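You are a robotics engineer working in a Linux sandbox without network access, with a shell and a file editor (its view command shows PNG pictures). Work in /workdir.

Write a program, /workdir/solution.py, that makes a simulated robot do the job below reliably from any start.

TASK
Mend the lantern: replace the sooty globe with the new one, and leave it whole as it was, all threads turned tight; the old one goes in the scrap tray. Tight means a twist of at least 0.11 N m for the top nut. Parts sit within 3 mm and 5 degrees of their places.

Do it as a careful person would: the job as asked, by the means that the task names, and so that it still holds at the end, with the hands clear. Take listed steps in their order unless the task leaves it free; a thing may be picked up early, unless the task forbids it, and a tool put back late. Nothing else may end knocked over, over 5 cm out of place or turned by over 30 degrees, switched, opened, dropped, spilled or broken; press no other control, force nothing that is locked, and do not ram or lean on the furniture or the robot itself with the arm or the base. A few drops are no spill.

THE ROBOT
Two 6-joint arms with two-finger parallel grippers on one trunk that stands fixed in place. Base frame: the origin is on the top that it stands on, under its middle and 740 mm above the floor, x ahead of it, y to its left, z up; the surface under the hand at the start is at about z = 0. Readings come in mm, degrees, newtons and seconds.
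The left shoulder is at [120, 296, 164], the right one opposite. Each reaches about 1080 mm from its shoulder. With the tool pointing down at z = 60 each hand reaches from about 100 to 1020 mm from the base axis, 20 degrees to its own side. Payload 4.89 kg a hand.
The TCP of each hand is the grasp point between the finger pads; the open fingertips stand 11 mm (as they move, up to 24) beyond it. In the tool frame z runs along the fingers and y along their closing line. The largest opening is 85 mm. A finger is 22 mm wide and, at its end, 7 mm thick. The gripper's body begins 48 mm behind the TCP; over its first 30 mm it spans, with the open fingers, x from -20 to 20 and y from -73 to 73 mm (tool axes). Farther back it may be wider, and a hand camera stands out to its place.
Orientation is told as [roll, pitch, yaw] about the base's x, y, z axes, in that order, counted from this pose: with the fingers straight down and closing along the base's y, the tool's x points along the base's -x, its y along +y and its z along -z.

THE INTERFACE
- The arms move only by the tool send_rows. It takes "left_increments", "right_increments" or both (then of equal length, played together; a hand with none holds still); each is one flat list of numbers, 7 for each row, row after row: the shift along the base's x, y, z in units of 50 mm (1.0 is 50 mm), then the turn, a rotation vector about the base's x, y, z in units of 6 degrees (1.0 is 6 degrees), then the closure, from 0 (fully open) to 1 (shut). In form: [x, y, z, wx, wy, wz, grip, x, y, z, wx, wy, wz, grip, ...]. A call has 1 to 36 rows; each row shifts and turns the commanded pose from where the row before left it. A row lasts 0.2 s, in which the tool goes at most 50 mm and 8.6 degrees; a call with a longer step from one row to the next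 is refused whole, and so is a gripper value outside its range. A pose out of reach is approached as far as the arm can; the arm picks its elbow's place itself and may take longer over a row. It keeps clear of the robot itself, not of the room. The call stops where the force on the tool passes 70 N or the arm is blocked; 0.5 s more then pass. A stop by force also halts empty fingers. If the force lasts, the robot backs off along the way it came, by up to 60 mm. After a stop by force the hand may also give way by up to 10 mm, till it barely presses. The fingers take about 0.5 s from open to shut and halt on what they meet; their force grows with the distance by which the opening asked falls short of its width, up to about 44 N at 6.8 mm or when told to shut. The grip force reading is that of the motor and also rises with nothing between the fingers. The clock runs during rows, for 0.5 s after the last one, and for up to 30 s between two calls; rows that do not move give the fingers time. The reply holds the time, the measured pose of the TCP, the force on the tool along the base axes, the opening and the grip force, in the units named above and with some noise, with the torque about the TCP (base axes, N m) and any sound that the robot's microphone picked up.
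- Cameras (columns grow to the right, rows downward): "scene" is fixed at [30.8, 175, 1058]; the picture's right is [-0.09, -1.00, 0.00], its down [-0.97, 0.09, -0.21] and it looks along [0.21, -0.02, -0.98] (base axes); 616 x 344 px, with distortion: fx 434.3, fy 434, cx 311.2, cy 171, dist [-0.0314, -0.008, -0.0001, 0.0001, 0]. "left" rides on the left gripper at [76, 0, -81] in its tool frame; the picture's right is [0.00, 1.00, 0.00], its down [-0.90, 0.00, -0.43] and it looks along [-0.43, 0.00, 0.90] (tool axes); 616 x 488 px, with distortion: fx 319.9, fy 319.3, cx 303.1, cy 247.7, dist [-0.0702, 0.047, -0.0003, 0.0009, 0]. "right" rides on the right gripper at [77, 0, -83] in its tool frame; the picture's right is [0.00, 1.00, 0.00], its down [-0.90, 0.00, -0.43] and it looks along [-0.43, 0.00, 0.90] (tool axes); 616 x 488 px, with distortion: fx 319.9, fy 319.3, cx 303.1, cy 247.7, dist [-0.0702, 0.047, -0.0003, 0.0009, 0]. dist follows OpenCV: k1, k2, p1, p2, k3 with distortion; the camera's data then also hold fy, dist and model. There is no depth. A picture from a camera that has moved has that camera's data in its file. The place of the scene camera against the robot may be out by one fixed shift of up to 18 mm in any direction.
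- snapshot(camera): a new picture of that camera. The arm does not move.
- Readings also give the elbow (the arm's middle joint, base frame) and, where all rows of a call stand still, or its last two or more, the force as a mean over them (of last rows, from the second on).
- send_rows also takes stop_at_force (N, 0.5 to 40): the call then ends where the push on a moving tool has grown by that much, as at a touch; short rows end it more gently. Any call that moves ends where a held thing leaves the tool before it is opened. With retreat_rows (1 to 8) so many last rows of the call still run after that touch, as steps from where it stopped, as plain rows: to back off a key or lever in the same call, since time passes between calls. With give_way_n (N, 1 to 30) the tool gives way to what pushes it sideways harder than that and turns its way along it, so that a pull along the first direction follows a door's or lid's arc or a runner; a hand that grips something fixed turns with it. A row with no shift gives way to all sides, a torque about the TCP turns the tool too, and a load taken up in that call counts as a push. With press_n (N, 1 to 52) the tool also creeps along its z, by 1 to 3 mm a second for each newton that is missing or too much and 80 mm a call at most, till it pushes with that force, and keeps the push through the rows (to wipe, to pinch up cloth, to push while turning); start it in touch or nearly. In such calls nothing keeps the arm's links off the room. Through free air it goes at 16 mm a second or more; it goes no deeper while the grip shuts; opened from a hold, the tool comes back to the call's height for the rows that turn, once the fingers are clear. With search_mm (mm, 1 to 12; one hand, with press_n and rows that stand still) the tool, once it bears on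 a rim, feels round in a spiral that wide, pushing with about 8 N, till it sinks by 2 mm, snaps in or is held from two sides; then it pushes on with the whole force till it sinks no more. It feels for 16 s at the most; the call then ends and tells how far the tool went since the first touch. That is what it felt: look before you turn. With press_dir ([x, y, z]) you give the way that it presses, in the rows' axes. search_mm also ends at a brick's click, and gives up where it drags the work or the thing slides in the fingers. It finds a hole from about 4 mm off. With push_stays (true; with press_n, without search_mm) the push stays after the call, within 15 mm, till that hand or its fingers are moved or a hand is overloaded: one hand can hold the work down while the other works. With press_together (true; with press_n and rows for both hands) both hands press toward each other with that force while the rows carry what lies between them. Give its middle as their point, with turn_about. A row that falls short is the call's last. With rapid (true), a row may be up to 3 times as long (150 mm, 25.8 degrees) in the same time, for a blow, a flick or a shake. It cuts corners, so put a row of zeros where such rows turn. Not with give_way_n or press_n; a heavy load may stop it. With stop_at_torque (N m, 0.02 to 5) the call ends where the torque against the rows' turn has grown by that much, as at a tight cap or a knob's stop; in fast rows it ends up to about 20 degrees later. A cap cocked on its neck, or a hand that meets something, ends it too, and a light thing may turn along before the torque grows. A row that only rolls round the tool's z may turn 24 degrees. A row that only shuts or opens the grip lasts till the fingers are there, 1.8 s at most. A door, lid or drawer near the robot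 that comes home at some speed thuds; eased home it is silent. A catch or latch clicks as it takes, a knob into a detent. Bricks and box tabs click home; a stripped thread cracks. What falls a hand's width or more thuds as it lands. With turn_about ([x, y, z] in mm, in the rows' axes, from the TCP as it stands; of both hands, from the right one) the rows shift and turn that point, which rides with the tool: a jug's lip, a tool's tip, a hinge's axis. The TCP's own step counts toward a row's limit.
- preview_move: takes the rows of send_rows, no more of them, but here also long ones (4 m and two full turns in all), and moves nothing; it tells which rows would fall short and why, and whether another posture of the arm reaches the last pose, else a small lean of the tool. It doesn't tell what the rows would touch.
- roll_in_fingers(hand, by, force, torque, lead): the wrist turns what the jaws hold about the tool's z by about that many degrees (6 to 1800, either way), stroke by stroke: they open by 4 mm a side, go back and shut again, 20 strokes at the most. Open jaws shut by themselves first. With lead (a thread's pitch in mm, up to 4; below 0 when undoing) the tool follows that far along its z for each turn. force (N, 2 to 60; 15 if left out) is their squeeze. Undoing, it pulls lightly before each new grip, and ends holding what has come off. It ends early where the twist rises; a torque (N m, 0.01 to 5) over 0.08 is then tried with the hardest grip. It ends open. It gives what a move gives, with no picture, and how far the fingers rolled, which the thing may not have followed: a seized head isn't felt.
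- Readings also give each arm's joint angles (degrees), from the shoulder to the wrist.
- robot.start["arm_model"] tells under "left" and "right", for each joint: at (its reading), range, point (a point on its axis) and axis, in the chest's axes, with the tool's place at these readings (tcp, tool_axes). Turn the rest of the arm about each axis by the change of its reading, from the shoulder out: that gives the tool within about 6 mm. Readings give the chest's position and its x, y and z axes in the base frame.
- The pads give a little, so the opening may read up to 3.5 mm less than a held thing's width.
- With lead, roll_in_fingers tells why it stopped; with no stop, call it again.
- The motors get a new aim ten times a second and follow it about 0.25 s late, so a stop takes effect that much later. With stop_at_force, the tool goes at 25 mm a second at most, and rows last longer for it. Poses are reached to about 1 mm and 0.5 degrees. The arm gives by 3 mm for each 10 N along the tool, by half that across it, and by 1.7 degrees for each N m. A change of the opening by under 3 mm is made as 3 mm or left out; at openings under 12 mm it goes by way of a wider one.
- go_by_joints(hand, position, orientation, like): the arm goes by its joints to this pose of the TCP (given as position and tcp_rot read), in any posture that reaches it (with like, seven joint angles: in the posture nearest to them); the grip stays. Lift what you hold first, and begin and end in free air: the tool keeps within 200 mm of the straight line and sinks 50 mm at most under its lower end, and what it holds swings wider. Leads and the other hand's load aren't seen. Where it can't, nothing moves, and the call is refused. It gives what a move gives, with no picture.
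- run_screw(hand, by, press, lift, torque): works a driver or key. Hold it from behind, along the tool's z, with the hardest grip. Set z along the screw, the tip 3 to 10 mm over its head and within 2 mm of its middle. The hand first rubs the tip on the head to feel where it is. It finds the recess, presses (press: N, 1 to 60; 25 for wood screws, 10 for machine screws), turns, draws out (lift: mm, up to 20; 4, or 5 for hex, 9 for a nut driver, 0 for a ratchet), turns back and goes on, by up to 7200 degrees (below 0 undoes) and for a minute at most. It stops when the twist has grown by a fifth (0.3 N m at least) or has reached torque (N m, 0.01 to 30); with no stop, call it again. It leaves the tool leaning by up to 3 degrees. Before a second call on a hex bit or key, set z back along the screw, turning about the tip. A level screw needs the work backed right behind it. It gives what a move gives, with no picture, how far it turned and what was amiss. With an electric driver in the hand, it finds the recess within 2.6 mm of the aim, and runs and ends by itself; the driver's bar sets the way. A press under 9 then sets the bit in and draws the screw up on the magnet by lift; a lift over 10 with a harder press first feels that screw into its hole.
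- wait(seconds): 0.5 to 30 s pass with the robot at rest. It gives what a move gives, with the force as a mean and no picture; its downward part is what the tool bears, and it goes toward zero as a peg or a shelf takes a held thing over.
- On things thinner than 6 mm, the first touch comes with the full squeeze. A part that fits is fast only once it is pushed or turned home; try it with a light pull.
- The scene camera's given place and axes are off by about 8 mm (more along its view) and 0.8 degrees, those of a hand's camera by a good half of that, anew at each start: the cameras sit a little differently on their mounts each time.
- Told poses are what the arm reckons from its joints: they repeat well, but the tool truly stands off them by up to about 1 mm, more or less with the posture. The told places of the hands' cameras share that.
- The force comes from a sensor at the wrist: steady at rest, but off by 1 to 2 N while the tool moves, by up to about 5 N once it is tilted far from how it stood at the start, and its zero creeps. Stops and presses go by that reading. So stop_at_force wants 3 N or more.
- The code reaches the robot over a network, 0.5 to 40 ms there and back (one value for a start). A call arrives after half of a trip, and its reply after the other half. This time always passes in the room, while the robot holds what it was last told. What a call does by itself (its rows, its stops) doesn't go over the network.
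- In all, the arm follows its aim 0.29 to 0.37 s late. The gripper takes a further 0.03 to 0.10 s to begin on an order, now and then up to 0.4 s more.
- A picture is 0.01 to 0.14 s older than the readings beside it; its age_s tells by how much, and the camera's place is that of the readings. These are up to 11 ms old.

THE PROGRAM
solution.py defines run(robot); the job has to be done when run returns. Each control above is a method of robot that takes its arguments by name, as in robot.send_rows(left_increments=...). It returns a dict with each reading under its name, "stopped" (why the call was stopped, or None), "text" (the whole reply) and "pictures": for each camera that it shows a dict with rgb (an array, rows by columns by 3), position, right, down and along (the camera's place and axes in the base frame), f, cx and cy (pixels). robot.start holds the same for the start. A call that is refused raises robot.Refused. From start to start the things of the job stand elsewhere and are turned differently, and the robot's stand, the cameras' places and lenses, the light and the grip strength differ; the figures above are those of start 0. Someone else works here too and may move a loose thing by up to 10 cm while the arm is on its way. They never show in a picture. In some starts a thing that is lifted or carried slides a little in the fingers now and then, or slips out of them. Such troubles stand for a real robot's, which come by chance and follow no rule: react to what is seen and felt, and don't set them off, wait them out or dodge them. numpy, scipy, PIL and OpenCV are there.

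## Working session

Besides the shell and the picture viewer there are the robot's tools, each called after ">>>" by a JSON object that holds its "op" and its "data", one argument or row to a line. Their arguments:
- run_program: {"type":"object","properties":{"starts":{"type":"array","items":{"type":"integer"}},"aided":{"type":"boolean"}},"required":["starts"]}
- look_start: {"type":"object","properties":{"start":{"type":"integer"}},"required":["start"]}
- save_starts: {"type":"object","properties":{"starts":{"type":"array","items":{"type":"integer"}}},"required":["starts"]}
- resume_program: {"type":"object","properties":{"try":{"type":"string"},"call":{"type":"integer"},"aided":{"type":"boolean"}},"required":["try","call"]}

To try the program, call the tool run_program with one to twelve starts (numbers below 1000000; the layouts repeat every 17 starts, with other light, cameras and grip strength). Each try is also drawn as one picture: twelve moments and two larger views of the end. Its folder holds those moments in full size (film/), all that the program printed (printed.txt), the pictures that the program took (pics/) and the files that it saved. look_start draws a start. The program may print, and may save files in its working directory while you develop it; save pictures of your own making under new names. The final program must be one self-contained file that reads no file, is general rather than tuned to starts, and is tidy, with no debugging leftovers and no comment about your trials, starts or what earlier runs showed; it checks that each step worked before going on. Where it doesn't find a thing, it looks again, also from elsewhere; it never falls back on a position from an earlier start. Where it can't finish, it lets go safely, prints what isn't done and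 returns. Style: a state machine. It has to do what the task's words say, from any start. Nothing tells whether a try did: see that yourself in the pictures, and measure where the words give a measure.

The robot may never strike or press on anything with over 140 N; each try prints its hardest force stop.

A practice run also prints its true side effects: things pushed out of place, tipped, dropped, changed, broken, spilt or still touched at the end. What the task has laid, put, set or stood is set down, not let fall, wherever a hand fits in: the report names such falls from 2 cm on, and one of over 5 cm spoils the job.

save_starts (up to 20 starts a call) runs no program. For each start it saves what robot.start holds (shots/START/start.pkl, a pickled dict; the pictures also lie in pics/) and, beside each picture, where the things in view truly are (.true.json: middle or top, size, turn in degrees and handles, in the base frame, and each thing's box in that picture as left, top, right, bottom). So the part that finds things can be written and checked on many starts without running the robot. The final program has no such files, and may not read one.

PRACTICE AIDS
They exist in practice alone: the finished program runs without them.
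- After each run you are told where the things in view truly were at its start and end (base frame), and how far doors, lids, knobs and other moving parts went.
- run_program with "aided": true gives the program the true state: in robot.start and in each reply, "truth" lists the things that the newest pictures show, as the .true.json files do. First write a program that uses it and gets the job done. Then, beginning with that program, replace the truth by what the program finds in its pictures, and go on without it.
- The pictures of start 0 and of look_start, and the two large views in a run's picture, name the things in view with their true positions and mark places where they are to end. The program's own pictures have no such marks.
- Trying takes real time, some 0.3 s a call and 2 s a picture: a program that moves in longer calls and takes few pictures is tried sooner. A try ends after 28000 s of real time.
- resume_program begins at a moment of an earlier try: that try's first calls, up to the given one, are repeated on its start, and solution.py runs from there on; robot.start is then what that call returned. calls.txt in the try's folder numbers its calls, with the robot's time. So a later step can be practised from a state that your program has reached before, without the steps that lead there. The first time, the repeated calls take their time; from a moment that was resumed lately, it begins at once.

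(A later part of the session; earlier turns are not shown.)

View /workdir/pics/hands.png

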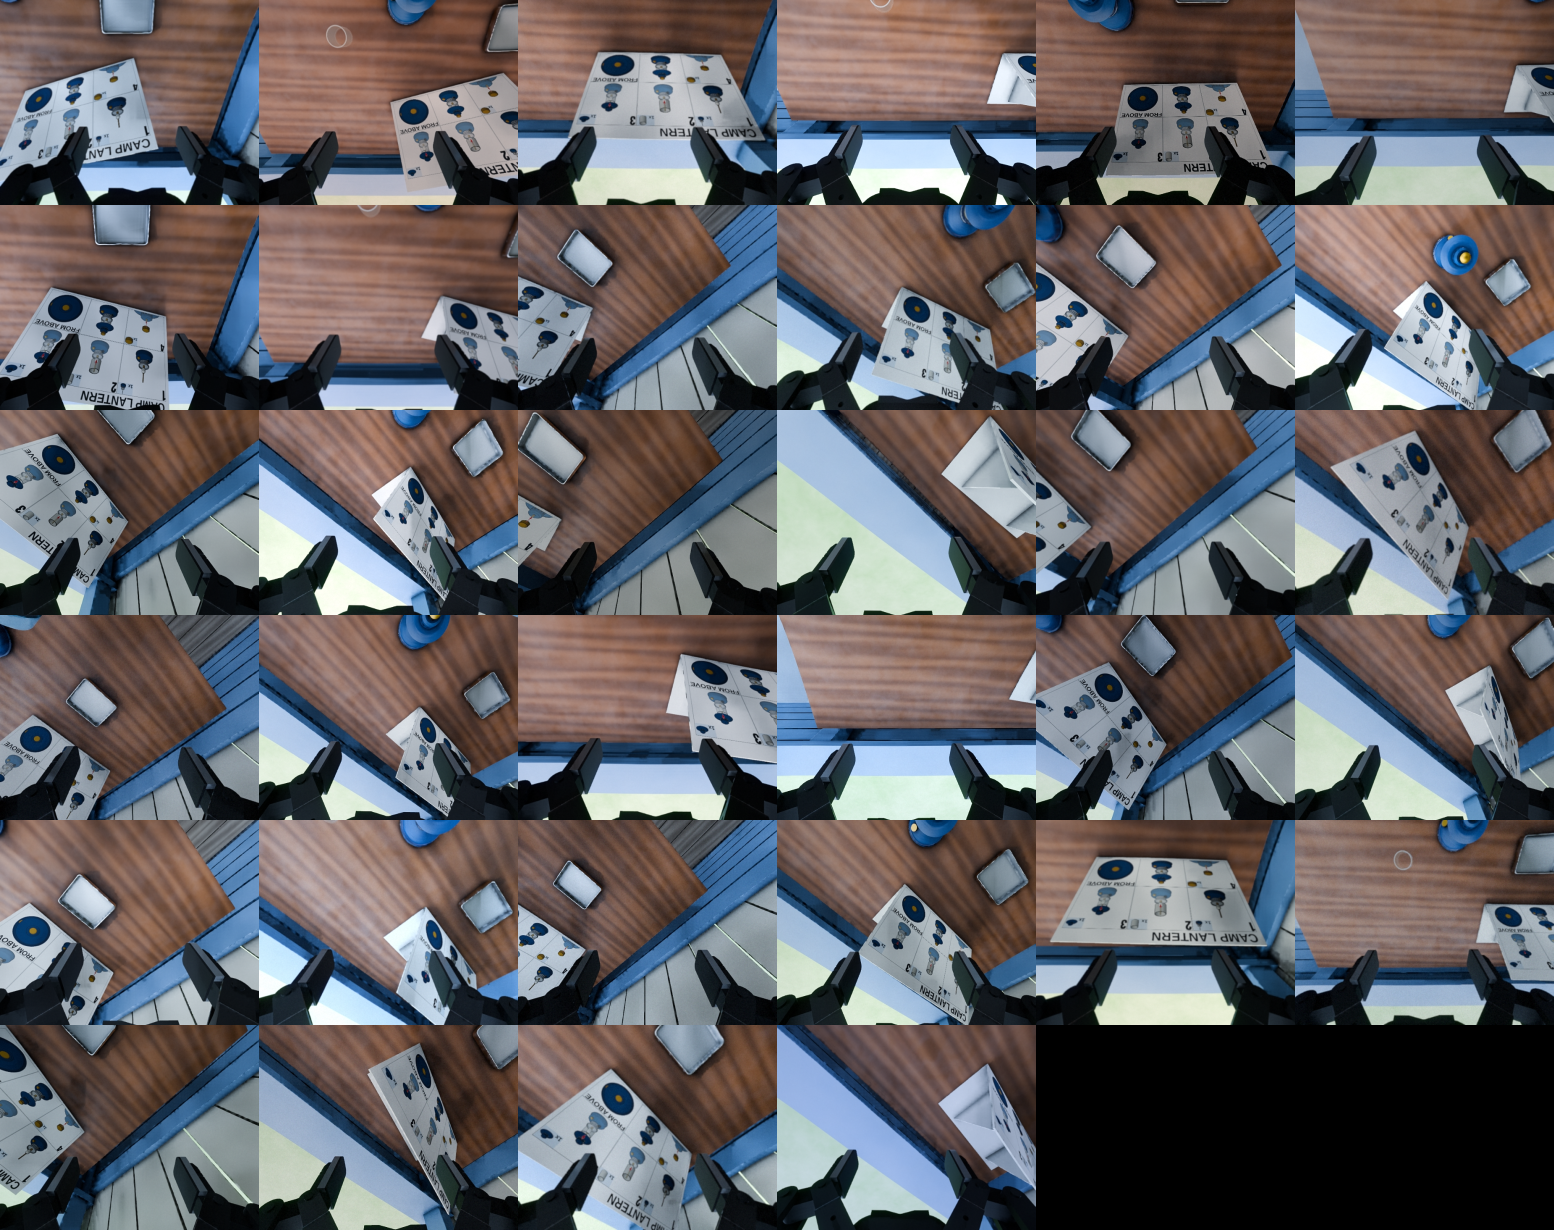

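```bash
cd /workdir && cat > lib0.py <<'E'
import numpy as np, cv2, pickle, time
from scipy.spatial.transform import Rotation as Rot
R0=np.diag([-1.,1,-1])
def rpy(r,p,y): return Rot.from_euler('xyz',[r,p,y],degrees=True).as_matrix()@R0
class Arm:
    def __init__(s,bot,name):
        s.b=bot; s.n=name; s.grip=0.
    @property
    def p(s): return np.array(s.b.last[s.n+'_position'],float)
    @property
    def R(s): return rpy(*s.b.last[s.n+'_tcp_rot'])
    def rows(s,p=None,R=None,grip=None,step=45.,ang=8.,n=None):
        p=s.p if p is None else np.array(p,float); R=s.R if R is None else R
        if grip is not None: s.grip=grip
        d=p-s.p; w=np.degrees(Rot.from_matrix(R@s.R.T).as_rotvec())
        n=n or max(1,int(np.ceil(max(np.linalg.norm(d)/step,np.linalg.norm(w)/ang))))
        return [list(d/n/50)+list(w/n/6)+[s.grip]]*n
    def send(s,rows,**k):
        for i in range(0,len(rows),36):
            r=s.b.do('send_rows',**{s.n+'_increments':[float(x) for r in rows[i:i+36] for x in r]},**k)
            if r['stopped']: break
        return r
    def go(s,p=None,R=None,grip=None,step=45.,ang=8.,n=None,**k):
        return s.send(s.rows(p,R,grip,step,ang,n),**k)
class Bot:
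    def __init__(s,robot):
        s.r=robot; s.last=dict(robot.start); s.L=Arm(s,'left'); s.Rr=Arm(s,'right'); s.k=0; s.verbose=True
    def do(s,name,**k):
        r=getattr(s.r,name)(**k)
        s.last.update(r)
        if s.verbose: print('>>',name,{a:b for a,b in k.items() if 'incr' not in a},'\n',r['text'],list(r.get('pictures',{})))
        return r
    def snap(s,c,tag=None):
        r=s.r.snapshot(camera=c); p=r['pictures'][c]
        if tag: pickle.dump((p,r.get('truth')),open(f'{tag}.pkl','wb'))
        return p
def truth(st,name):
    return [t for t in st['truth'] if t['name']==name and 'centre' in t][0]
E
cat > body.py <<'E'
def run(robot):
    b=Bot(robot); L,R=b.L,b.Rr
    print(robot.start['truth'])
    print([m for m in dir(robot) if not m.startswith('_')])
    c=np.array([203,116,0.])
    # leaflet
    R.go([400,-100,400])
    L.go([430,320,230],rpy(0,-35,10))
    b.snap('left','leaf')
    L.go([420,455,376],rpy(0,0,0))
    # lantern from above
    R.go(c+[0,0,400],rpy(0,0,0)); b.snap('right','a1')
    R.go(c+[0,0,260],rpy(0,0,0)); b.snap('right','a2')
    R.go(c+[60,0,260],rpy(0,0,0)); b.snap('right','a3')
    R.go(c+[0,-100,300],rpy(0,0,90)); b.snap('right','a4')
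    R.go(c+[0,-120,200],Rot.from_euler('z',90,degrees=True).as_matrix()@rpy(0,-45,0)); b.snap('right','a5')
    R.go(c+[0,-120,130],Rot.from_euler('z',90,degrees=True).as_matrix()@rpy(0,-60,0)); b.snap('right','a6')
    b.snap('scene','s1')
E
cat lib0.py body.py > solution.py
```

```text
(no output)
```

>>> {"op": "run_program", "data": {
  "starts": [0],
  "aided": true
}}

```text
start 0: the program ran to its end; ended at 16 s after 17 calls; force stops 0; side effects: none; picture: runs/002_start0/film.png
truly, at the start (base frame, mm): lantern tank middle [203.0, 116.0, 97.0], turned -94.0 degrees; new globe middle [294.0, -84.0, 35.0], turned -116.0 degrees; lantern hood middle [203.0, 116.0, 165.0], turned -94.0 degrees; top nut middle [203.0, 116.0, 194.0], turned -94.0 degrees; scrap tray top [280.0, 450.0, 4.0], turned -90.0 degrees; lantern leaflet middle [562.0, 295.0, 133.0], turned -74.0 degrees; scrap tray middle [280.0, 450.0, 13.0], turned -90.0 degrees
truly, at the end (base frame, mm): lantern tank middle [203.0, 116.0, 97.0], turned -94.0 degrees; new globe middle [294.0, -84.0, 35.0], turned -116.0 degrees; lantern hood middle [203.0, 116.0, 165.0], turned -94.0 degrees; top nut middle [203.0, 116.0, 194.0], turned -94.0 degrees; sooty globe middle [203.0, 116.0, 119.0], turned -94.0 degrees; scrap tray top [280.0, 450.0, 4.0], turned -90.0 degrees; lantern leaflet middle [562.0, 295.0, 133.0], turned -74.0 degrees; scrap tray middle [280.0, 450.0, 13.0], turned -90.0 degrees
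 axes: [[1.0, 0.0, 0.0], [0.0, 1.0, 0.0], [0.0, 0.0, 1.0]] []
>> send_rows {} 
 time: 12.9
left_position: [419.7, 454.2, 375.1]
left_tcp_rot: [-0.4, -0.1, -0.1]
left_force: [0.0, -0.1, 0.0]
left_ft_torque: [0.05, -0.01, -0.01]
left_finger_gap: 85.1
left_finger_force: 0.0
left_joint angles: [-27.5, -21.0, 0.0, 102.7, 81.6, 89.6, -27.6]
left_elbow: [-72.0, 343.1, 561.1]
right_position: [203.3, 16.4, 299.5]
right_tcp_rot: [0.1, 0.2, 89.6]
right_force: [0.0, 0.2, 0.0]
right_ft_torque: [-0.04, 0.02, -0.02]
right_finger_gap: 85.1
right_finger_force: 0.1
right_joint angles: [54.9, -6.6, 0.0, 103.1, 96.3, 90.1, -34.7]
right_elbow: [26.0, -456.0, 585.9]
right joints allow a turn about the tool's z of: [210.0, -140.0]
chest position: [0.1, -0.0, 164.2]
chest axes: [[1.0, 0.0, 0.0], [0.0, 1.0, 0.0], [0.0, 0.0, 1.0]] []
>> send_rows {} 
 time: 15.0
left_position: [419.7, 454.3, 375.2]
left_tcp_rot: [-0.4, -0.1, -0.1]
left_force: [-0.3, 0.0, 0.0]
left_ft_torque: [0.03, -0.06, -0.01]
left_finger_gap: 85.1
left_finger_force: 0.0
left_joint angles: [-27.5, -21.0, 0.0, 102.7, 81.6, 89.6, -27.6]
left_elbow: [-72.0, 343.1, 561.1]
right_position: [202.7, -4.5, 199.7]
right_tcp_rot: [-0.3, -45.1, 90.2]
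right_force: [-1.2, -0.3, -1.3]
right_ft_torque: [0.14, -0.07, -0.1]
right_finger_gap: 85.1
right_finger_force: 0.0
right_joint angles: [31.5, -21.0, 0.0, 148.2, 155.0, 53.0, -49.0]
right_elbow: [-73.0, -494.0, 561.2]
right joints allow a turn about the tool's z of: [220.0, -120.0]
chest position: [0.1, -0.0, 164.2]
chest axes: [[1.0, 0.0, 0.0], [0.0, 1.0, 0.0], [0.0, 0.0, 1.0]] []
>> send_rows {} 
 time: 16.1
left_position: [419.7, 454.3, 375.1]
left_tcp_rot: [-0.4, -0.1, -0.1]
left_force: [-0.1, 0.2, 0.2]
left_ft_torque: [0.0, -0.02, -0.01]
left_finger_gap: 85.1
left_finger_force: 0.1
left_joint angles: [-27.5, -21.0, 0.0, 102.7, 81.6, 89.6, -27.6]
left_elbow: [-72.0, 343.1, 561.1]
right_position: [202.6, -3.5, 149.2]
right_tcp_rot: [-0.1, -55.9, 90.5]
right_force: [-1.2, -0.7, -1.8]
right_ft_torque: [0.22, -0.02, -0.1]
right_finger_gap: 85.1
right_finger_force: 0.1
right_joint angles: [25.2, -3.6, 0.0, 158.9, 187.1, 41.3, -50.5]
right_elbow: [33.1, -425.0, 588.0]
right hand out of reach, approached as far as the arm can: row 2 (row 2: the arm would meet the robot's body; short by 19.0 mm and 4.0 degrees)
right joints allow a turn about the tool's z of: [220.0, -120.0]
chest position: [0.1, -0.0, 164.2]
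chest axes: [[1.0, 0.0001, 0.0], [-0.0001, 1.0, 0.0], [0.0, 0.0, 1.0]] []
```

```bash
cd /workdir && ls runs/002_start0 runs/002_start0/pics runs/002_start0/film; cat runs/002_start0/calls.txt; head -c 3500 runs/002_start0/printed.txt; grep -v '^left\|^right_\|^chest' runs/002_start0/printed.txt | tail -n +3 | cut -c1-250
```

```text
runs/002_start0:
a1.pkl
a2.pkl
a3.pkl
a4.pkl
a5.pkl
a6.pkl
calls.txt
film
film.png
leaf.pkl
pics
printed.txt
s1.pkl
solution.py

runs/002_start0/film:
00_0s.png
01_0s.png
02_7s.png
03_7s.png
04_7s.png
05_13s.png
06_13s.png
07_16s.png
08_16s.png
09_16s.png
10_16s.png
11_16s.png

runs/002_start0/pics:
000_left.json
000_left.png
000_right.json
000_right.png
000_scene.json
000_scene.png
003_left.json
003_left.png
007_right.json
007_right.png
009_right.json
009_right.png
011_right.json
011_right.png
014_right.json
014_right.png
016_right.json
016_right.png
018_right.json
018_right.png
019_scene.json
019_scene.png
1 1.5 s send_rows
2 3.2 s send_rows
3 3.2 s snapshot
4 4.9 s send_rows
5 7.2 s send_rows
6 7.2 s snapshot
7 8.7 s send_rows
8 8.7 s snapshot
9 9.8 s send_rows
10 9.8 s snapshot
11 12.9 s send_rows
12 12.9 s snapshot
13 15.0 s send_rows
14 15.0 s snapshot
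15 16.1 s send_rows
16 16.1 s snapshot
17 16.1 s snapshot
[{'name': 'lantern tank', 'centre': [203.0, 116.0, 97.0], 'size': [116.0, 116.0, 194.0], 'yaw': -94.0, 'tilt': 0, 'foot_top_z': [0.0, 194.0]}, {'name': 'new globe', 'centre': [294.0, -84.0, 35.0], 'size': [58.0, 58.0, 70.0], 'yaw': -116.0, 'tilt': 0, 'foot_top_z': [0.0, 70.0]}, {'name': 'lantern hood', 'centre': [203.0, 116.0, 165.0], 'size': [102.0, 102.0, 39.0], 'yaw': -94.0, 'tilt': 0, 'foot_top_z': [145.0, 184.0]}, {'name': 'top nut', 'centre': [203.0, 116.0, 194.0], 'size': [25.0, 25.0, 20.0], 'yaw': -94.0, 'tilt': 0, 'foot_top_z': [184.0, 204.0]}, {'name': 'scrap tray', 'top': [280.0, 450.0, 4.0], 'size': [140.0, 110.0], 'yaw': -90.0}, {'name': 'lantern leaflet', 'centre': [562.0, 295.0, 133.0], 'size': [420.0, 193.0, 265.0], 'yaw': -74.0, 'tilt': 0, 'foot_top_z': [0.0, 265.0]}, {'name': 'scrap tray', 'centre': [280.0, 450.0, 13.0], 'size': [150.0, 120.0, 25.0], 'yaw': -90.0, 'tilt': 0, 'foot_top_z': [0.0, 25.0]}]
['Refused', 'start']
>> send_rows {} 
 time: 1.5
left_position: [441.2, 455.0, 376.6]
left_tcp_rot: [0.0, 0.0, 0.0]
left_force: [0.2, -0.2, -0.1]
left_ft_torque: [0.02, 0.02, 0.0]
left_finger_gap: 85.1
left_finger_force: 0.0
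left_joint angles: [-25.7, -17.9, 0.0, 100.5, 82.6, 90.0, -25.8]
left_elbow: [-53.9, 356.9, 569.0]
right_position: [400.1, -100.3, 399.7]
right_tcp_rot: [0.2, 0.0, 0.1]
right_force: [0.2, 0.4, 0.2]
right_ft_torque: [-0.05, 0.05, -0.02]
right_finger_gap: 85.1
right_finger_force: 0.1
right_joint angles: [26.5, -5.6, 0.0, 87.6, 82.1, 89.8, 26.4]
right_elbow: [20.1, -432.0, 586.9]
right joints allow a turn about the tool's z of: [140.0, -200.0]
chest position: [0.1, -0.0, 164.2]
chest axes: [[1.0, -0.0001, 0.0], [0.0001, 1.0, 0.0], [0.0, 0.0, 1.0]] []
>> send_rows {} 
 time: 3.2
left_position: [430.2, 320.5, 231.1]
left_tcp_rot: [0.3, -35.1, 10.1]
left_force: [0.2, 1.8, 0.8]
left_ft_torque: [-0.23, 0.06, -0.1]
left_finger_gap: 85.1
left_finger_force: 0.2
left_joint angles: [-2.2, -29.8, 0.0, 144.0, 149.1, 94.8, 6.4]
left_elbow: [-151.1, 405.1, 533.0]
right_position: [399.9, -99.8, 399.8]
right_tcp_rot: [0.0, 0.0, 0.1]
right_force: [0.1, 0.3, 0.1]
right_ft_torque: [-0.04, 0.05, -0.01]
right_finger_gap: 85.1
right_finger_force: 0.0
right_joint angles: [26.6, -5.5, 0.0, 87.5, 82.0, 90.0, 26.5]
right_elbow: [20.1, -432.0, 586.9]
left joints allow a turn about the tool's z of: [180.0, -160.0]
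chest position: [0.1, -0.0, 164.2]
chest axes: [[1.0, 0.0001, 0.0], [-0.0001, 1.0, 0.0], [0.0, 0.0, 1.0]] []
>> send_rows {} 
 time: 4.9
left_position: [419.5, 454.2, 375.3]
left_tcp_rot: [-0.5, -0.2, -0.1]
left_force: [-0.4, 0.0, 0.2]
left_ft_torque: [0.02, -0.06, -0.01]
left_finger_gap: 85.1
left_finger_force: 0.1
left_joint angles: [-27.6, -21.1, 0.0, 102.8, 81.6, 89.4, -27.8]
left_elbow: [-72.8, 342.8, 560.2]
right_position: [400.1, -99.8, 399.8]
right_tcp_rot: [0.0, 0.0, 0.1]
right_force: [0.0, 0.4, 0.0]
right_ft_torque: [-0.04, 0.02, -0.01]
right_finger_gap: 85.1
right_finger_force: 0.0
right_joint angles: [26.6, -5.5, 0.0, 87.5, 82.0, 90.0, 26.5]
right_elbow: [20.1, -432.0, 586.9]
left joints allow a turn about the tool's z of: [140.0, -200.0]
chest position: [0.1, -0.0, 164.2]
chest axes: [[1.0, 0.0, 0.0], [0.0, 1.0, 0.0], [0.0, 0.0, 1.0]] []
>> send_rows {} 
 time: 7.2
left_position: [419.6, 454.4, 375.1]
left_tcp_rot: [-0.4, -0.1, -0.1]
left_force: [-0.3, 0.0, -0.1]
left_ft_torque: [0.03, -0.04, -0.01]
left_finger_gap: 85.1
left_finger_force: 0.1
left_joint angles: [-27.5, -21.0, 0.0, 102.7, 81.6, 89.6, -27.6]
>> send_rows {} 
 time: 1.5
right joints allow a turn about the tool's z of: [140.0, -200.0]
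>> send_rows {} 
 time: 3.2
>> send_rows {} 
 time: 4.9
>> send_rows {} 
 time: 7.2
right joints allow a turn about the tool's z of: [110.0, -230.0]
>> send_rows {} 
 time: 8.7
right joints allow a turn about the tool's z of: [110.0, -230.0]
>> send_rows {} 
 time: 9.8
right joints allow a turn about the tool's z of: [120.0, -230.0]
>> send_rows {} 
 time: 12.9
right joints allow a turn about the tool's z of: [210.0, -140.0]
>> send_rows {} 
 time: 15.0
right joints allow a turn about the tool's z of: [220.0, -120.0]
>> send_rows {} 
 time: 16.1
right hand out of reach, approached as far as the arm can: row 2 (row 2: the arm would meet the robot's body; short by 19.0 mm and 4.0 degrees)
right joints allow a turn about the tool's z of: [220.0, -120.0]
```

View /workdir/runs/002_start0/film.png

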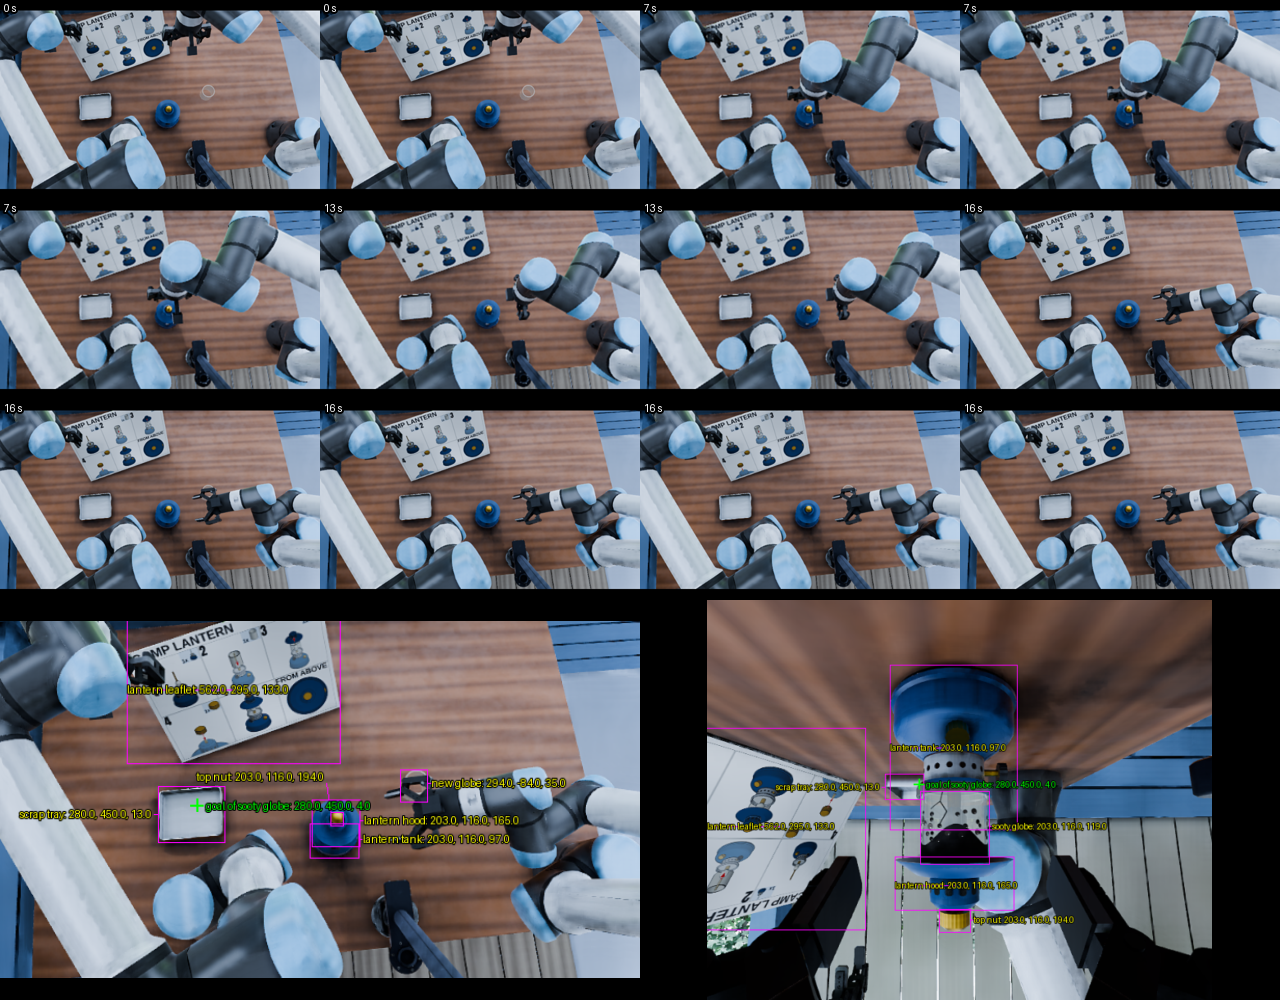

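```bash
cd /workdir && cat > mont.py <<'E'
import sys,cv2,numpy as np,glob
# usage: mont.py out cols scale [rot] files...
out,cols,sc=sys.argv[1],int(sys.argv[2]),float(sys.argv[3]); fs=sys.argv[4:]
rot=False
if fs[0]=='rot': rot=True; fs=fs[1:]
ims=[]
for f in fs:
    i=cv2.imread(f)
    if rot: i=i[::-1,::-1].copy()
    i=cv2.resize(i,None,fx=sc,fy=sc,interpolation=cv2.INTER_CUBIC if sc>1 else cv2.INTER_AREA)
    cv2.putText(i,'/'.join(f.split('/')[-3:]).replace('pics/','')[:-4],(3,12),0,.42,(0,255,255),1)
    ims.append(i)
H=max(i.shape[0] for i in ims);W=max(i.shape[1] for i in ims)
ims=[np.pad(i,((0,H-i.shape[0]),(0,W-i.shape[1]),(0,0))) for i in ims]
while len(ims)%cols: ims.append(np.zeros_like(ims[0]))
cv2.imwrite(out,np.vstack([np.hstack(ims[j:j+cols]) for j in range(0,len(ims),cols)]))
E
d=runs/002_start0/pics; python3 mont.py pics/m.png 2 1.3 rot $d/003_left.png $d/009_right.png $d/016_right.png $d/018_right.png
```

```text
(no output)
```

View /workdir/pics/m.png

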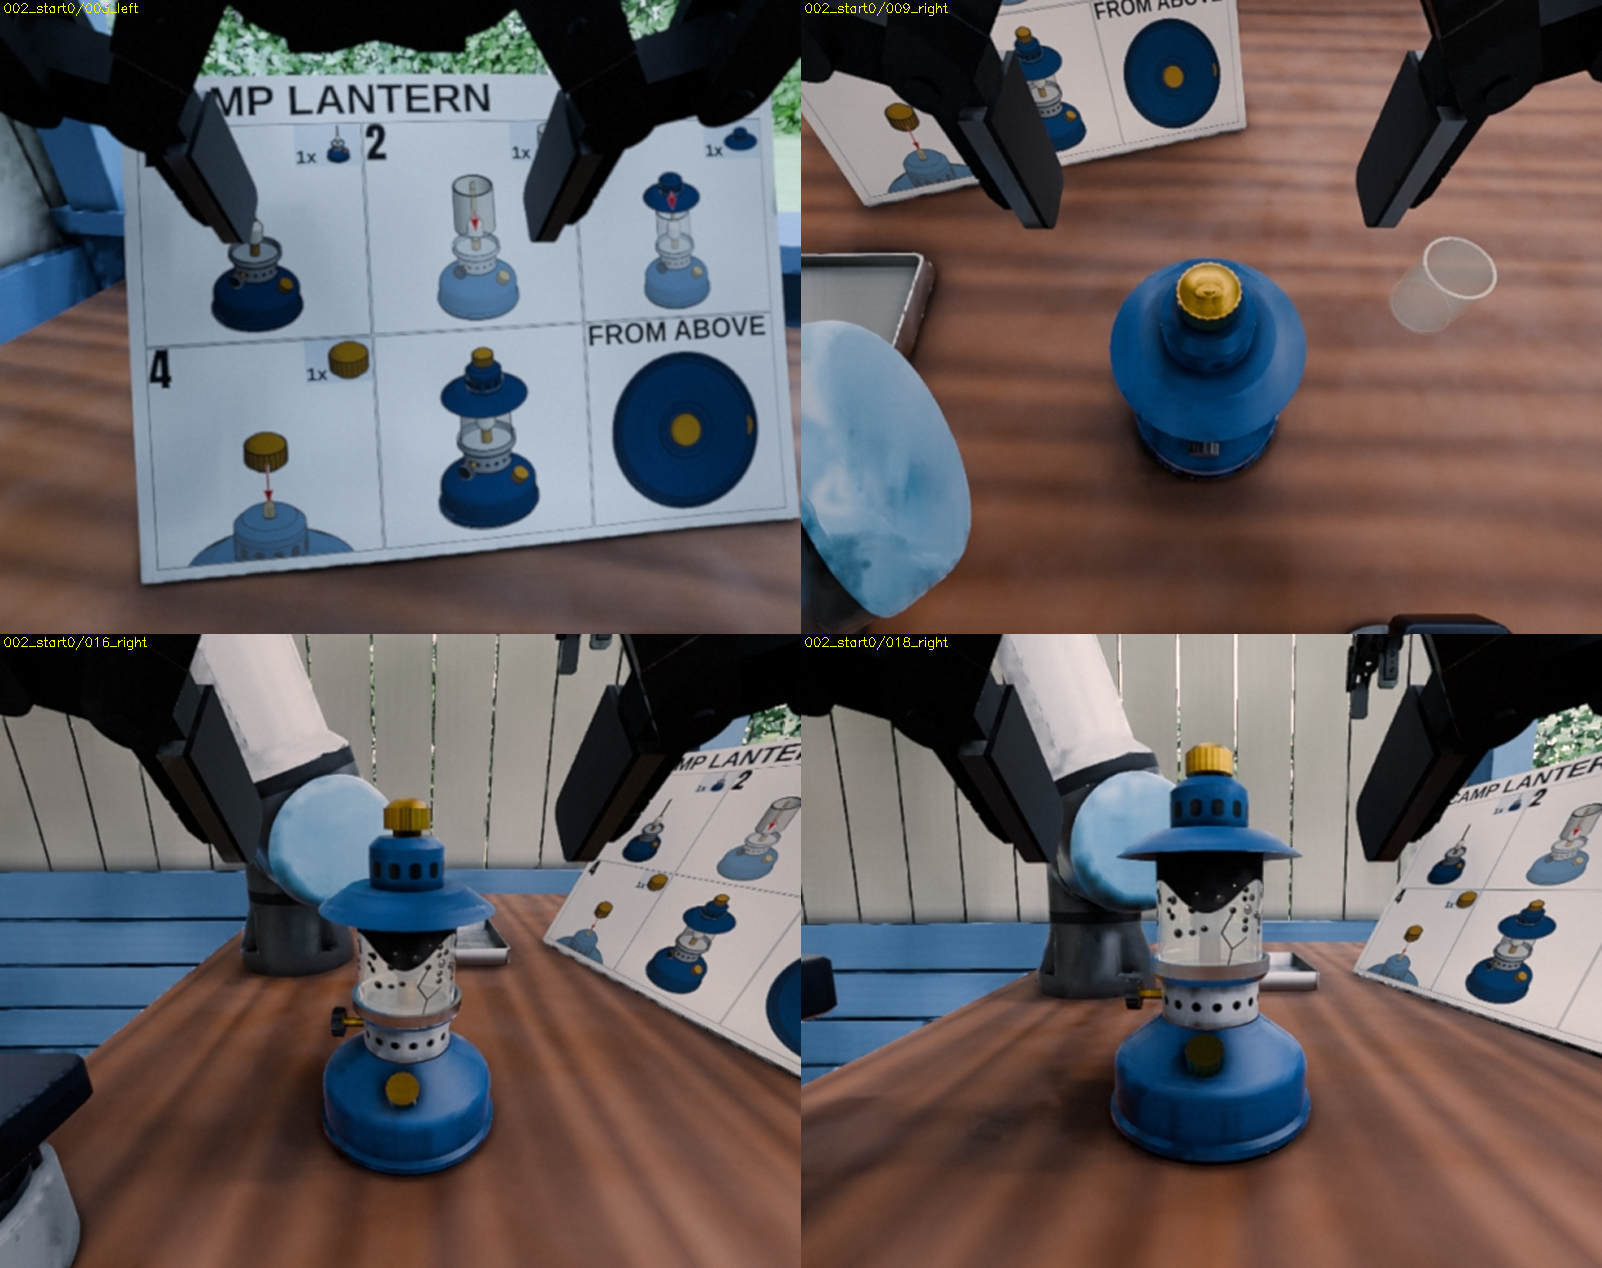

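```bash
cd /workdir && cat > cam0.py <<'E'
import numpy as np,cv2,pickle,json
def proj(p,X):
    X=np.asarray(X,float); d=X-np.asarray(p['position'])
    z=d@np.asarray(p['along']); x=d@np.asarray(p['right'])/z; y=d@np.asarray(p['down'])/z
    k1,k2,p1,p2,k3=p['dist']; r2=x*x+y*y; g=1+k1*r2+k2*r2*r2+k3*r2**3
    return np.stack([p['f']*(x*g+2*p1*x*y+p2*(r2+2*x*x))+p['cx'],p['fy']*(y*g+p1*(r2+2*y*y)+2*p2*x*y)+p['cy']],-1)
def load(f):
    p=json.load(open(f.replace('.png','.json'))); p['rgb']=cv2.imread(f)[:,:,::-1].copy()
    for k in('position','right','down','along','dist'): p[k]=np.array(p[k],float)
    return p
def side(p,c,z0,z1,w,s=5):
    c=np.array([c[0],c[1],0.]); v=c-p['position']; v[2]=0; v/=np.linalg.norm(v); u=np.array([v[1],-v[0],0])
    a,z=np.meshgrid(np.arange(-w,w,1/s),np.arange(z1,z0,-1/s))
    uv=proj(p,c+a[...,None]*u+z[...,None]*[0,0,1]).astype(np.float32)
    im=cv2.remap(p['rgb'],uv[...,0],uv[...,1],cv2.INTER_CUBIC)[:,:,::-1].copy()
    for zz in range(int(np.ceil(z0/10))*10,int(z1),10):
        y=int((z1-zz)*s); cv2.line(im,(0,y),(14,y),(0,255,255),1); cv2.putText(im,str(zz),(16,y+4),0,.4,(0,255,255),1)
        for aa in range(-int(w/10)*10,int(w),10): cv2.circle(im,(int((aa+w)*s),y),1,(0,255,255),-1)
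    return im
E
python3 -c "
from cam0 import *
a=load('runs/002_start0/pics/018_right.png');b=load('runs/002_start0/pics/016_right.png')
print(a['position'],b['position'])
cv2.imwrite('pics/m.png',np.hstack([side(a,[203,116],-10,220,70),side(b,[203,116],-10,220,70)]))
"
```

```text
[ 203.2 -115.5  132.3] [ 201.9 -117.4  204. ]
```

View /workdir/pics/m.png

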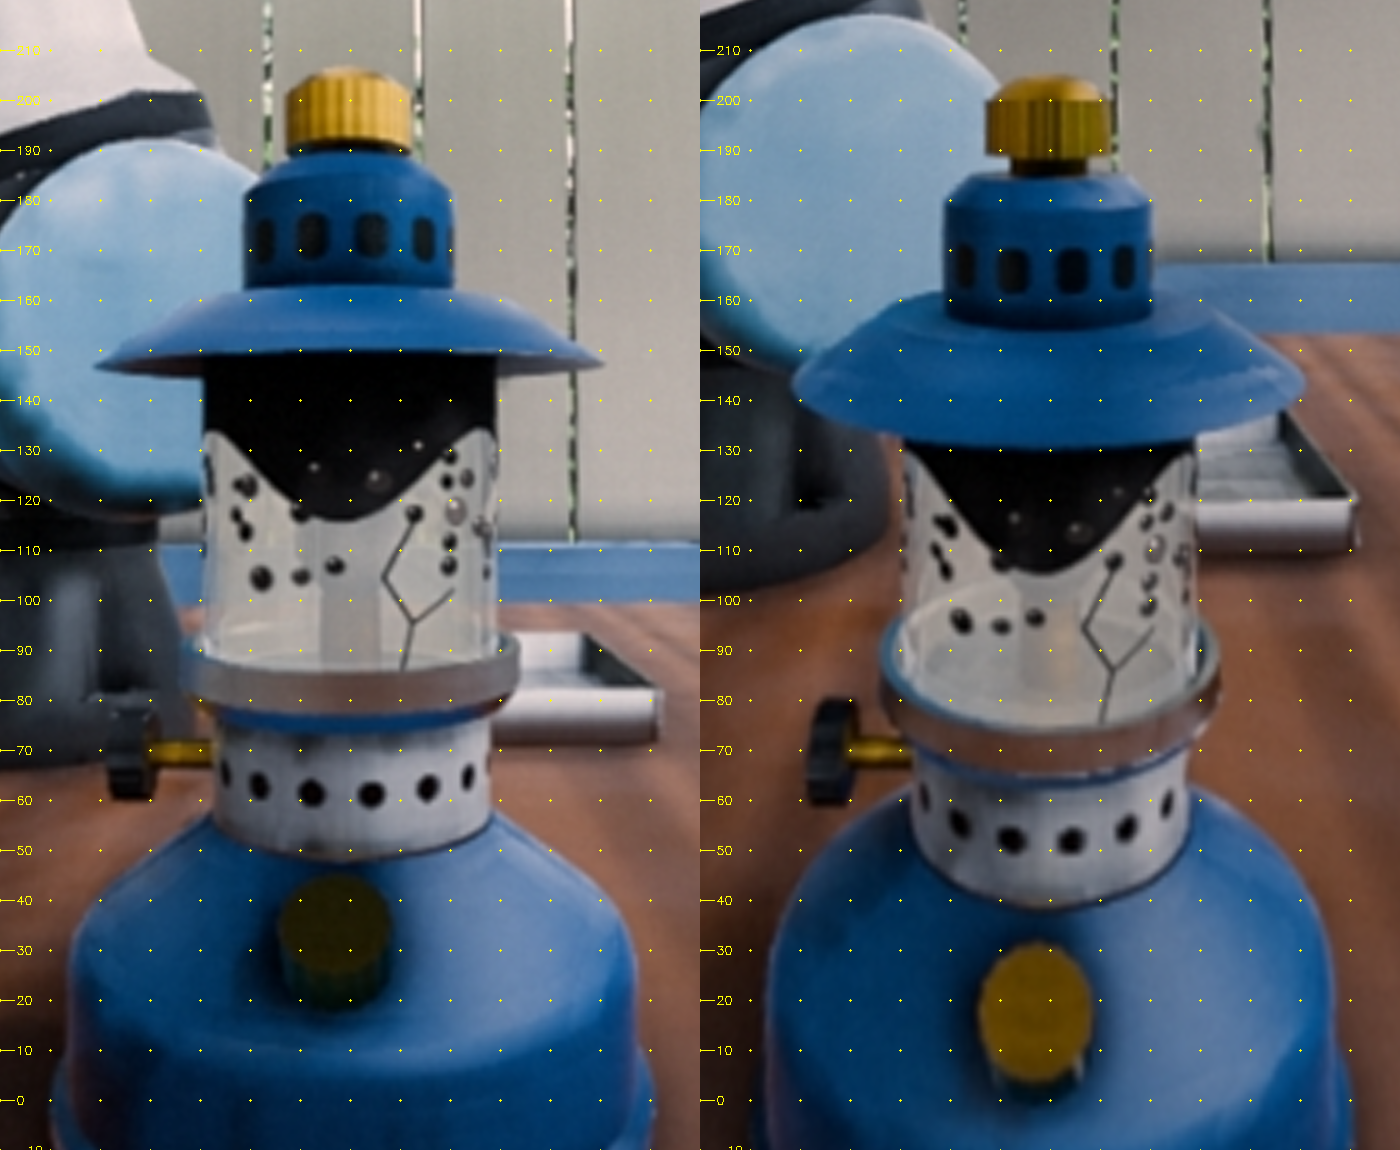

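```bash
cd /workdir && python3 - <<'E'
s=open('lib0.py').read()
s=s.replace("""if s.verbose: print('>>',name,{a:b for a,b in k.items() if 'incr' not in a},'\\n',r['text'],list(r.get('pictures',{})))""",
"""h=k.get('hand') or ('left' if 'left_increments' in k else 'right')
        s.k+=1
        if s.verbose:
            extra=[l for l in r['text'].split('\\n') if not l.startswith(('left_','right_','chest','time')) and 'joints allow' not in l]
            print(s.k,name,{a:b for a,b in k.items() if 'incr' not in a and a!='hand'},'t',r['time'],h[0],r[h+'_position'],r[h+'_tcp_rot'],'F',r[h+'_force'],'T',r[h+'_ft_torque'],'gap',r[h+'_finger_gap'],r[h+'_finger_force'],extra or '')""")
s=s.replace("r=s.r.snapshot(camera=c); p=r['pictures'][c]","r=s.r.snapshot(camera=c); p=r['pictures'][c]; s.k+=1; s.truth=r.get('truth')")
s+='''
def show(b,cam='scene'):
    b.snap(cam)
    print('   TRUTH',[(t['name'],t['centre'],t['yaw'],t['tilt']) for t in b.truth or [] if 'centre' in t and 'leaf' not in t['name'] and 'tray' not in t['name']])
'''
open('lib0.py','w').write(s)
E
cat > body.py <<'E'
def run(robot):
    b=Bot(robot); L,R=b.L,b.Rr
    c=np.array([203,116,0.])
    R.go(c+[0,0,260],rpy(0,0,0),grip=0.45)
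    R.go(c+[0,0,209],rpy(0,0,0),step=10)
    show(b,'right')
    R.go(grip=0.73,n=5)
    show(b,'right')
    # manual undoing, in small steps
    for i in range(6):
        R.send([[0,0,0,0,0,5/6,0.8]]*2+[[0,0,0,0,0,0,0.8]]*2)
    show(b,'right')
    for i in range(6):
        r=b.do('roll_in_fingers',hand='right',by=-360,lead=-1.0)
        show(b,'right')
        if r['right_finger_gap']<26: break
    print(r.keys())
E
cat lib0.py body.py > solution.py
```

```text
(no output)
```

>>> {"op": "run_program", "data": {
  "starts": [0],
  "aided": true
}}

```text
start 0: the program ran to its end; ended at 246 s after 24 calls; force stops 0; side effects: none; picture: runs/003_start0/film.png
truly, at the start (base frame, mm): lantern tank middle [203.0, 116.0, 97.0], turned -94.0 degrees; new globe middle [294.0, -84.0, 35.0], turned -116.0 degrees; lantern hood middle [203.0, 116.0, 165.0], turned -94.0 degrees; top nut middle [203.0, 116.0, 194.0], turned -94.0 degrees; scrap tray top [280.0, 450.0, 4.0], turned -90.0 degrees; lantern leaflet middle [562.0, 295.0, 133.0], turned -74.0 degrees; scrap tray middle [280.0, 450.0, 13.0], turned -90.0 degrees
truly, at the end (base frame, mm): lantern tank middle [201.0, 117.0, 97.0], turned -93.0 degrees; new globe middle [294.0, -84.0, 35.0], turned -116.0 degrees; lantern hood middle [201.0, 117.0, 165.0], turned -93.0 degrees; top nut middle [201.0, 117.0, 200.0], turned -45.0 degrees; scrap tray top [280.0, 450.0, 4.0], turned -90.0 degrees; lantern leaflet middle [562.0, 295.0, 133.0], turned -74.0 degrees; scrap tray middle [280.0, 450.0, 13.0], turned -90.0 degrees
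3.0, 116.0, 165.0], -93.0, 0), ('top nut', [203.0, 116.0, 195.0], -45.0, 0)]
15 roll_in_fingers {'by': -360, 'lead': -1.0} t 90.6 r [203.2, 116.1, 212.2] [0.8, 0.3, 59.4] F [0.2, 0.5, -0.1] T [-0.08, 0.04, -0.02] gap 37.8 0.0 ['fingers rolled: -360.0', 'strokes: 4']
   TRUTH [('lantern tank', [203.0, 116.0, 97.0], -93.0, 0), ('new globe', [294.0, -84.0, 35.0], -116.0, 0), ('lantern hood', [203.0, 116.0, 165.0], -93.0, 0), ('top nut', [203.0, 116.0, 196.0], -46.0, 0)]
17 roll_in_fingers {'by': -360, 'lead': -1.0} t 129.1 r [203.6, 116.4, 213.2] [1.2, 0.4, 59.6] F [-0.1, 0.3, -0.1] T [-0.06, 0.0, 0.01] gap 37.8 0.0 ['fingers rolled: -360.0', 'strokes: 4']
   TRUTH [('lantern tank', [203.0, 116.0, 97.0], -93.0, 0), ('new globe', [294.0, -84.0, 35.0], -116.0, 0), ('lantern hood', [203.0, 116.0, 165.0], -93.0, 0), ('top nut', [203.0, 116.0, 197.0], -46.0, 0)]
19 roll_in_fingers {'by': -360, 'lead': -1.0} t 166.8 r [203.5, 116.0, 213.9] [1.5, 0.5, 59.7] F [0.2, 0.2, 0.2] T [-0.04, 0.02, -0.01] gap 37.8 0.0 ['fingers rolled: -360.0', 'strokes: 4']
   TRUTH [('lantern tank', [203.0, 116.0, 97.0], -93.0, 0), ('new globe', [294.0, -84.0, 35.0], -116.0, 0), ('lantern hood', [202.0, 116.0, 165.0], -93.0, 0), ('top nut', [203.0, 116.0, 198.0], -45.0, 0)]
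21 roll_in_fingers {'by': -360, 'lead': -1.0} t 206.3 r [203.2, 116.2, 214.6] [0.9, 0.6, 59.7] F [0.3, 0.3, 0.3] T [-0.06, 0.04, 0.0] gap 37.8 0.0 ['fingers rolled: -360.0', 'strokes: 4']
   TRUTH [('lantern tank', [202.0, 116.0, 97.0], -93.0, 0), ('new globe', [294.0, -84.0, 35.0], -116.0, 0), ('lantern hood', [202.0, 116.0, 165.0], -93.0, 0), ('top nut', [202.0, 116.0, 199.0], -45.0, 0)]
23 roll_in_fingers {'by': -360, 'lead': -1.0} t 245.7 r [203.1, 116.4, 214.8] [2.0, 1.0, 59.9] F [-0.4, 0.5, 0.5] T [-0.09, -0.04, -0.02] gap 37.1 0.1 ['fingers rolled: -360.0', 'strokes: 4']
   TRUTH [('lantern tank', [201.0, 117.0, 97.0], -93.0, 0), ('new globe', [294.0, -84.0, 35.0], -116.0, 0), ('lantern hood', [201.0, 117.0, 165.0], -93.0, 0), ('top nut', [201.0, 117.0, 200.0], -45.0, 0)]
dict_keys(['stopped', 'text', 'time', 'left_position', 'left_tcp_rot', 'left_force', 'left_mean force', 'left_ft_torque', 'left_finger_gap', 'left_finger_force', 'left_joint angles', 'left_elbow', 'right_position', 'right_tcp_rot', 'right_force', 'right_mean force', 'right_ft_torque', 'right_finger_gap', 'right_finger_force', 'right_joint angles', 'right_elbow', 'chest position', 'chest axes', 'fingers rolled', 'strokes', 'truth', 'pictures'])
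```

```bash
cd /workdir && head -16 runs/003_start0/printed.txt | cut -c1-260;  d=runs/003_start0/pics; ls $d | grep png | tr '\n' ' '; python3 mont.py pics/m.png 2 1 rot $(ls $d/*right.png | sed -n '2p;3p;4p;$p')
```

```text
1 send_rows {} t 1.9 r [202.6, 116.1, 260.2] [-0.1, -0.2, 0.1] F [0.2, 0.4, -0.1] T [-0.02, 0.03, 0.0] gap 47.4 0.1 
2 send_rows {} t 3.8 r [203.4, 115.8, 209.0] [0.0, -0.1, 0.1] F [0.2, 0.1, 0.1] T [0.01, 0.04, 0.01] gap 47.4 0.1 
   TRUTH [('lantern tank', [203.0, 116.0, 97.0], -94.0, 0), ('new globe', [294.0, -84.0, 35.0], -116.0, 0), ('lantern hood', [203.0, 116.0, 165.0], -94.0, 0), ('top nut', [203.0, 116.0, 194.0], -94.0, 0)]
4 send_rows {} t 5.9 r [203.4, 115.8, 209.4] [0.1, -0.1, 0.1] F [0.2, 2.9, 0.7] T [-0.07, 0.05, 0.01] gap 25.3 16.6 
   TRUTH [('lantern tank', [203.0, 116.0, 97.0], -94.0, 0), ('new globe', [294.0, -84.0, 35.0], -116.0, 0), ('lantern hood', [203.0, 116.0, 165.0], -94.0, 0), ('top nut', [203.0, 116.0, 194.0], -94.0, 0)]
6 send_rows {} t 7.4 r [203.6, 115.9, 209.3] [0.1, 0.0, 9.6] F [1.0, 1.3, 0.2] T [-0.06, 0.01, -0.08] gap 24.3 39.9 
7 send_rows {} t 8.9 r [203.6, 116.0, 209.3] [0.1, 0.0, 19.4] F [0.0, 0.5, 0.0] T [0.0, -0.02, -0.17] gap 24.3 40.0 
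8 send_rows {} t 10.4 r [203.6, 116.1, 209.3] [0.1, 0.0, 29.5] F [-0.3, 0.5, 0.2] T [-0.02, -0.01, -0.06] gap 24.3 39.9 
9 send_rows {} t 11.9 r [203.5, 116.1, 209.3] [0.1, 0.0, 39.8] F [0.0, 0.7, 0.2] T [-0.07, 0.02, -0.02] gap 24.3 39.8 
10 send_rows {} t 13.4 r [203.5, 116.2, 209.3] [0.1, 0.0, 49.8] F [-0.2, 0.6, 0.5] T [-0.04, 0.0, -0.02] gap 24.3 40.1 
11 send_rows {} t 14.9 r [203.4, 116.2, 209.4] [0.1, 0.0, 59.7] F [-0.5, 1.6, 0.2] T [-0.06, 0.01, -0.02] gap 24.3 39.4 
   TRUTH [('lantern tank', [203.0, 116.0, 97.0], -93.0, 0), ('new globe', [294.0, -84.0, 35.0], -116.0, 0), ('lantern hood', [203.0, 116.0, 165.0], -93.0, 0), ('top nut', [203.0, 116.0, 194.0], -45.0, 0)]
13 roll_in_fingers {'by': -360, 'lead': -1.0} t 52.6 r [203.0, 115.8, 210.6] [0.3, 0.1, 59.8] F [0.0, 0.6, 0.0] T [-0.07, 0.01, -0.01] gap 37.8 0.1 ['fingers rolled: -360.0', 'strokes: 4']
   TRUTH [('lantern tank', [203.0, 116.0, 97.0], -93.0, 0), ('new globe', [294.0, -84.0, 35.0], -116.0, 0), ('lantern hood', [203.0, 116.0, 165.0], -93.0, 0), ('top nut', [203.0, 116.0, 195.0], -45.0, 0)]
15 roll_in_fingers {'by': -360, 'lead': -1.0} t 90.6 r [203.2, 116.1, 212.2] [0.8, 0.3, 59.4] F [0.2, 0.5, -0.1] T [-0.08, 0.04, -0.02] gap 37.8 0.0 ['fingers rolled: -360.0', 'strokes: 4']
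   TRUTH [('lantern tank', [203.0, 116.0, 97.0], -93.0, 0), ('new globe', [294.0, -84.0, 35.0], -116.0, 0), ('lantern hood', [203.0, 116.0, 165.0], -93.0, 0), ('top nut', [203.0, 116.0, 196.0], -46.0, 0)]
000_left.png 000_right.png 000_scene.png 003_right.png 006_right.png 014_right.png 017_right.png 020_right.png 023_right.png 026_right.png 029_right.png 032_right.png 
```

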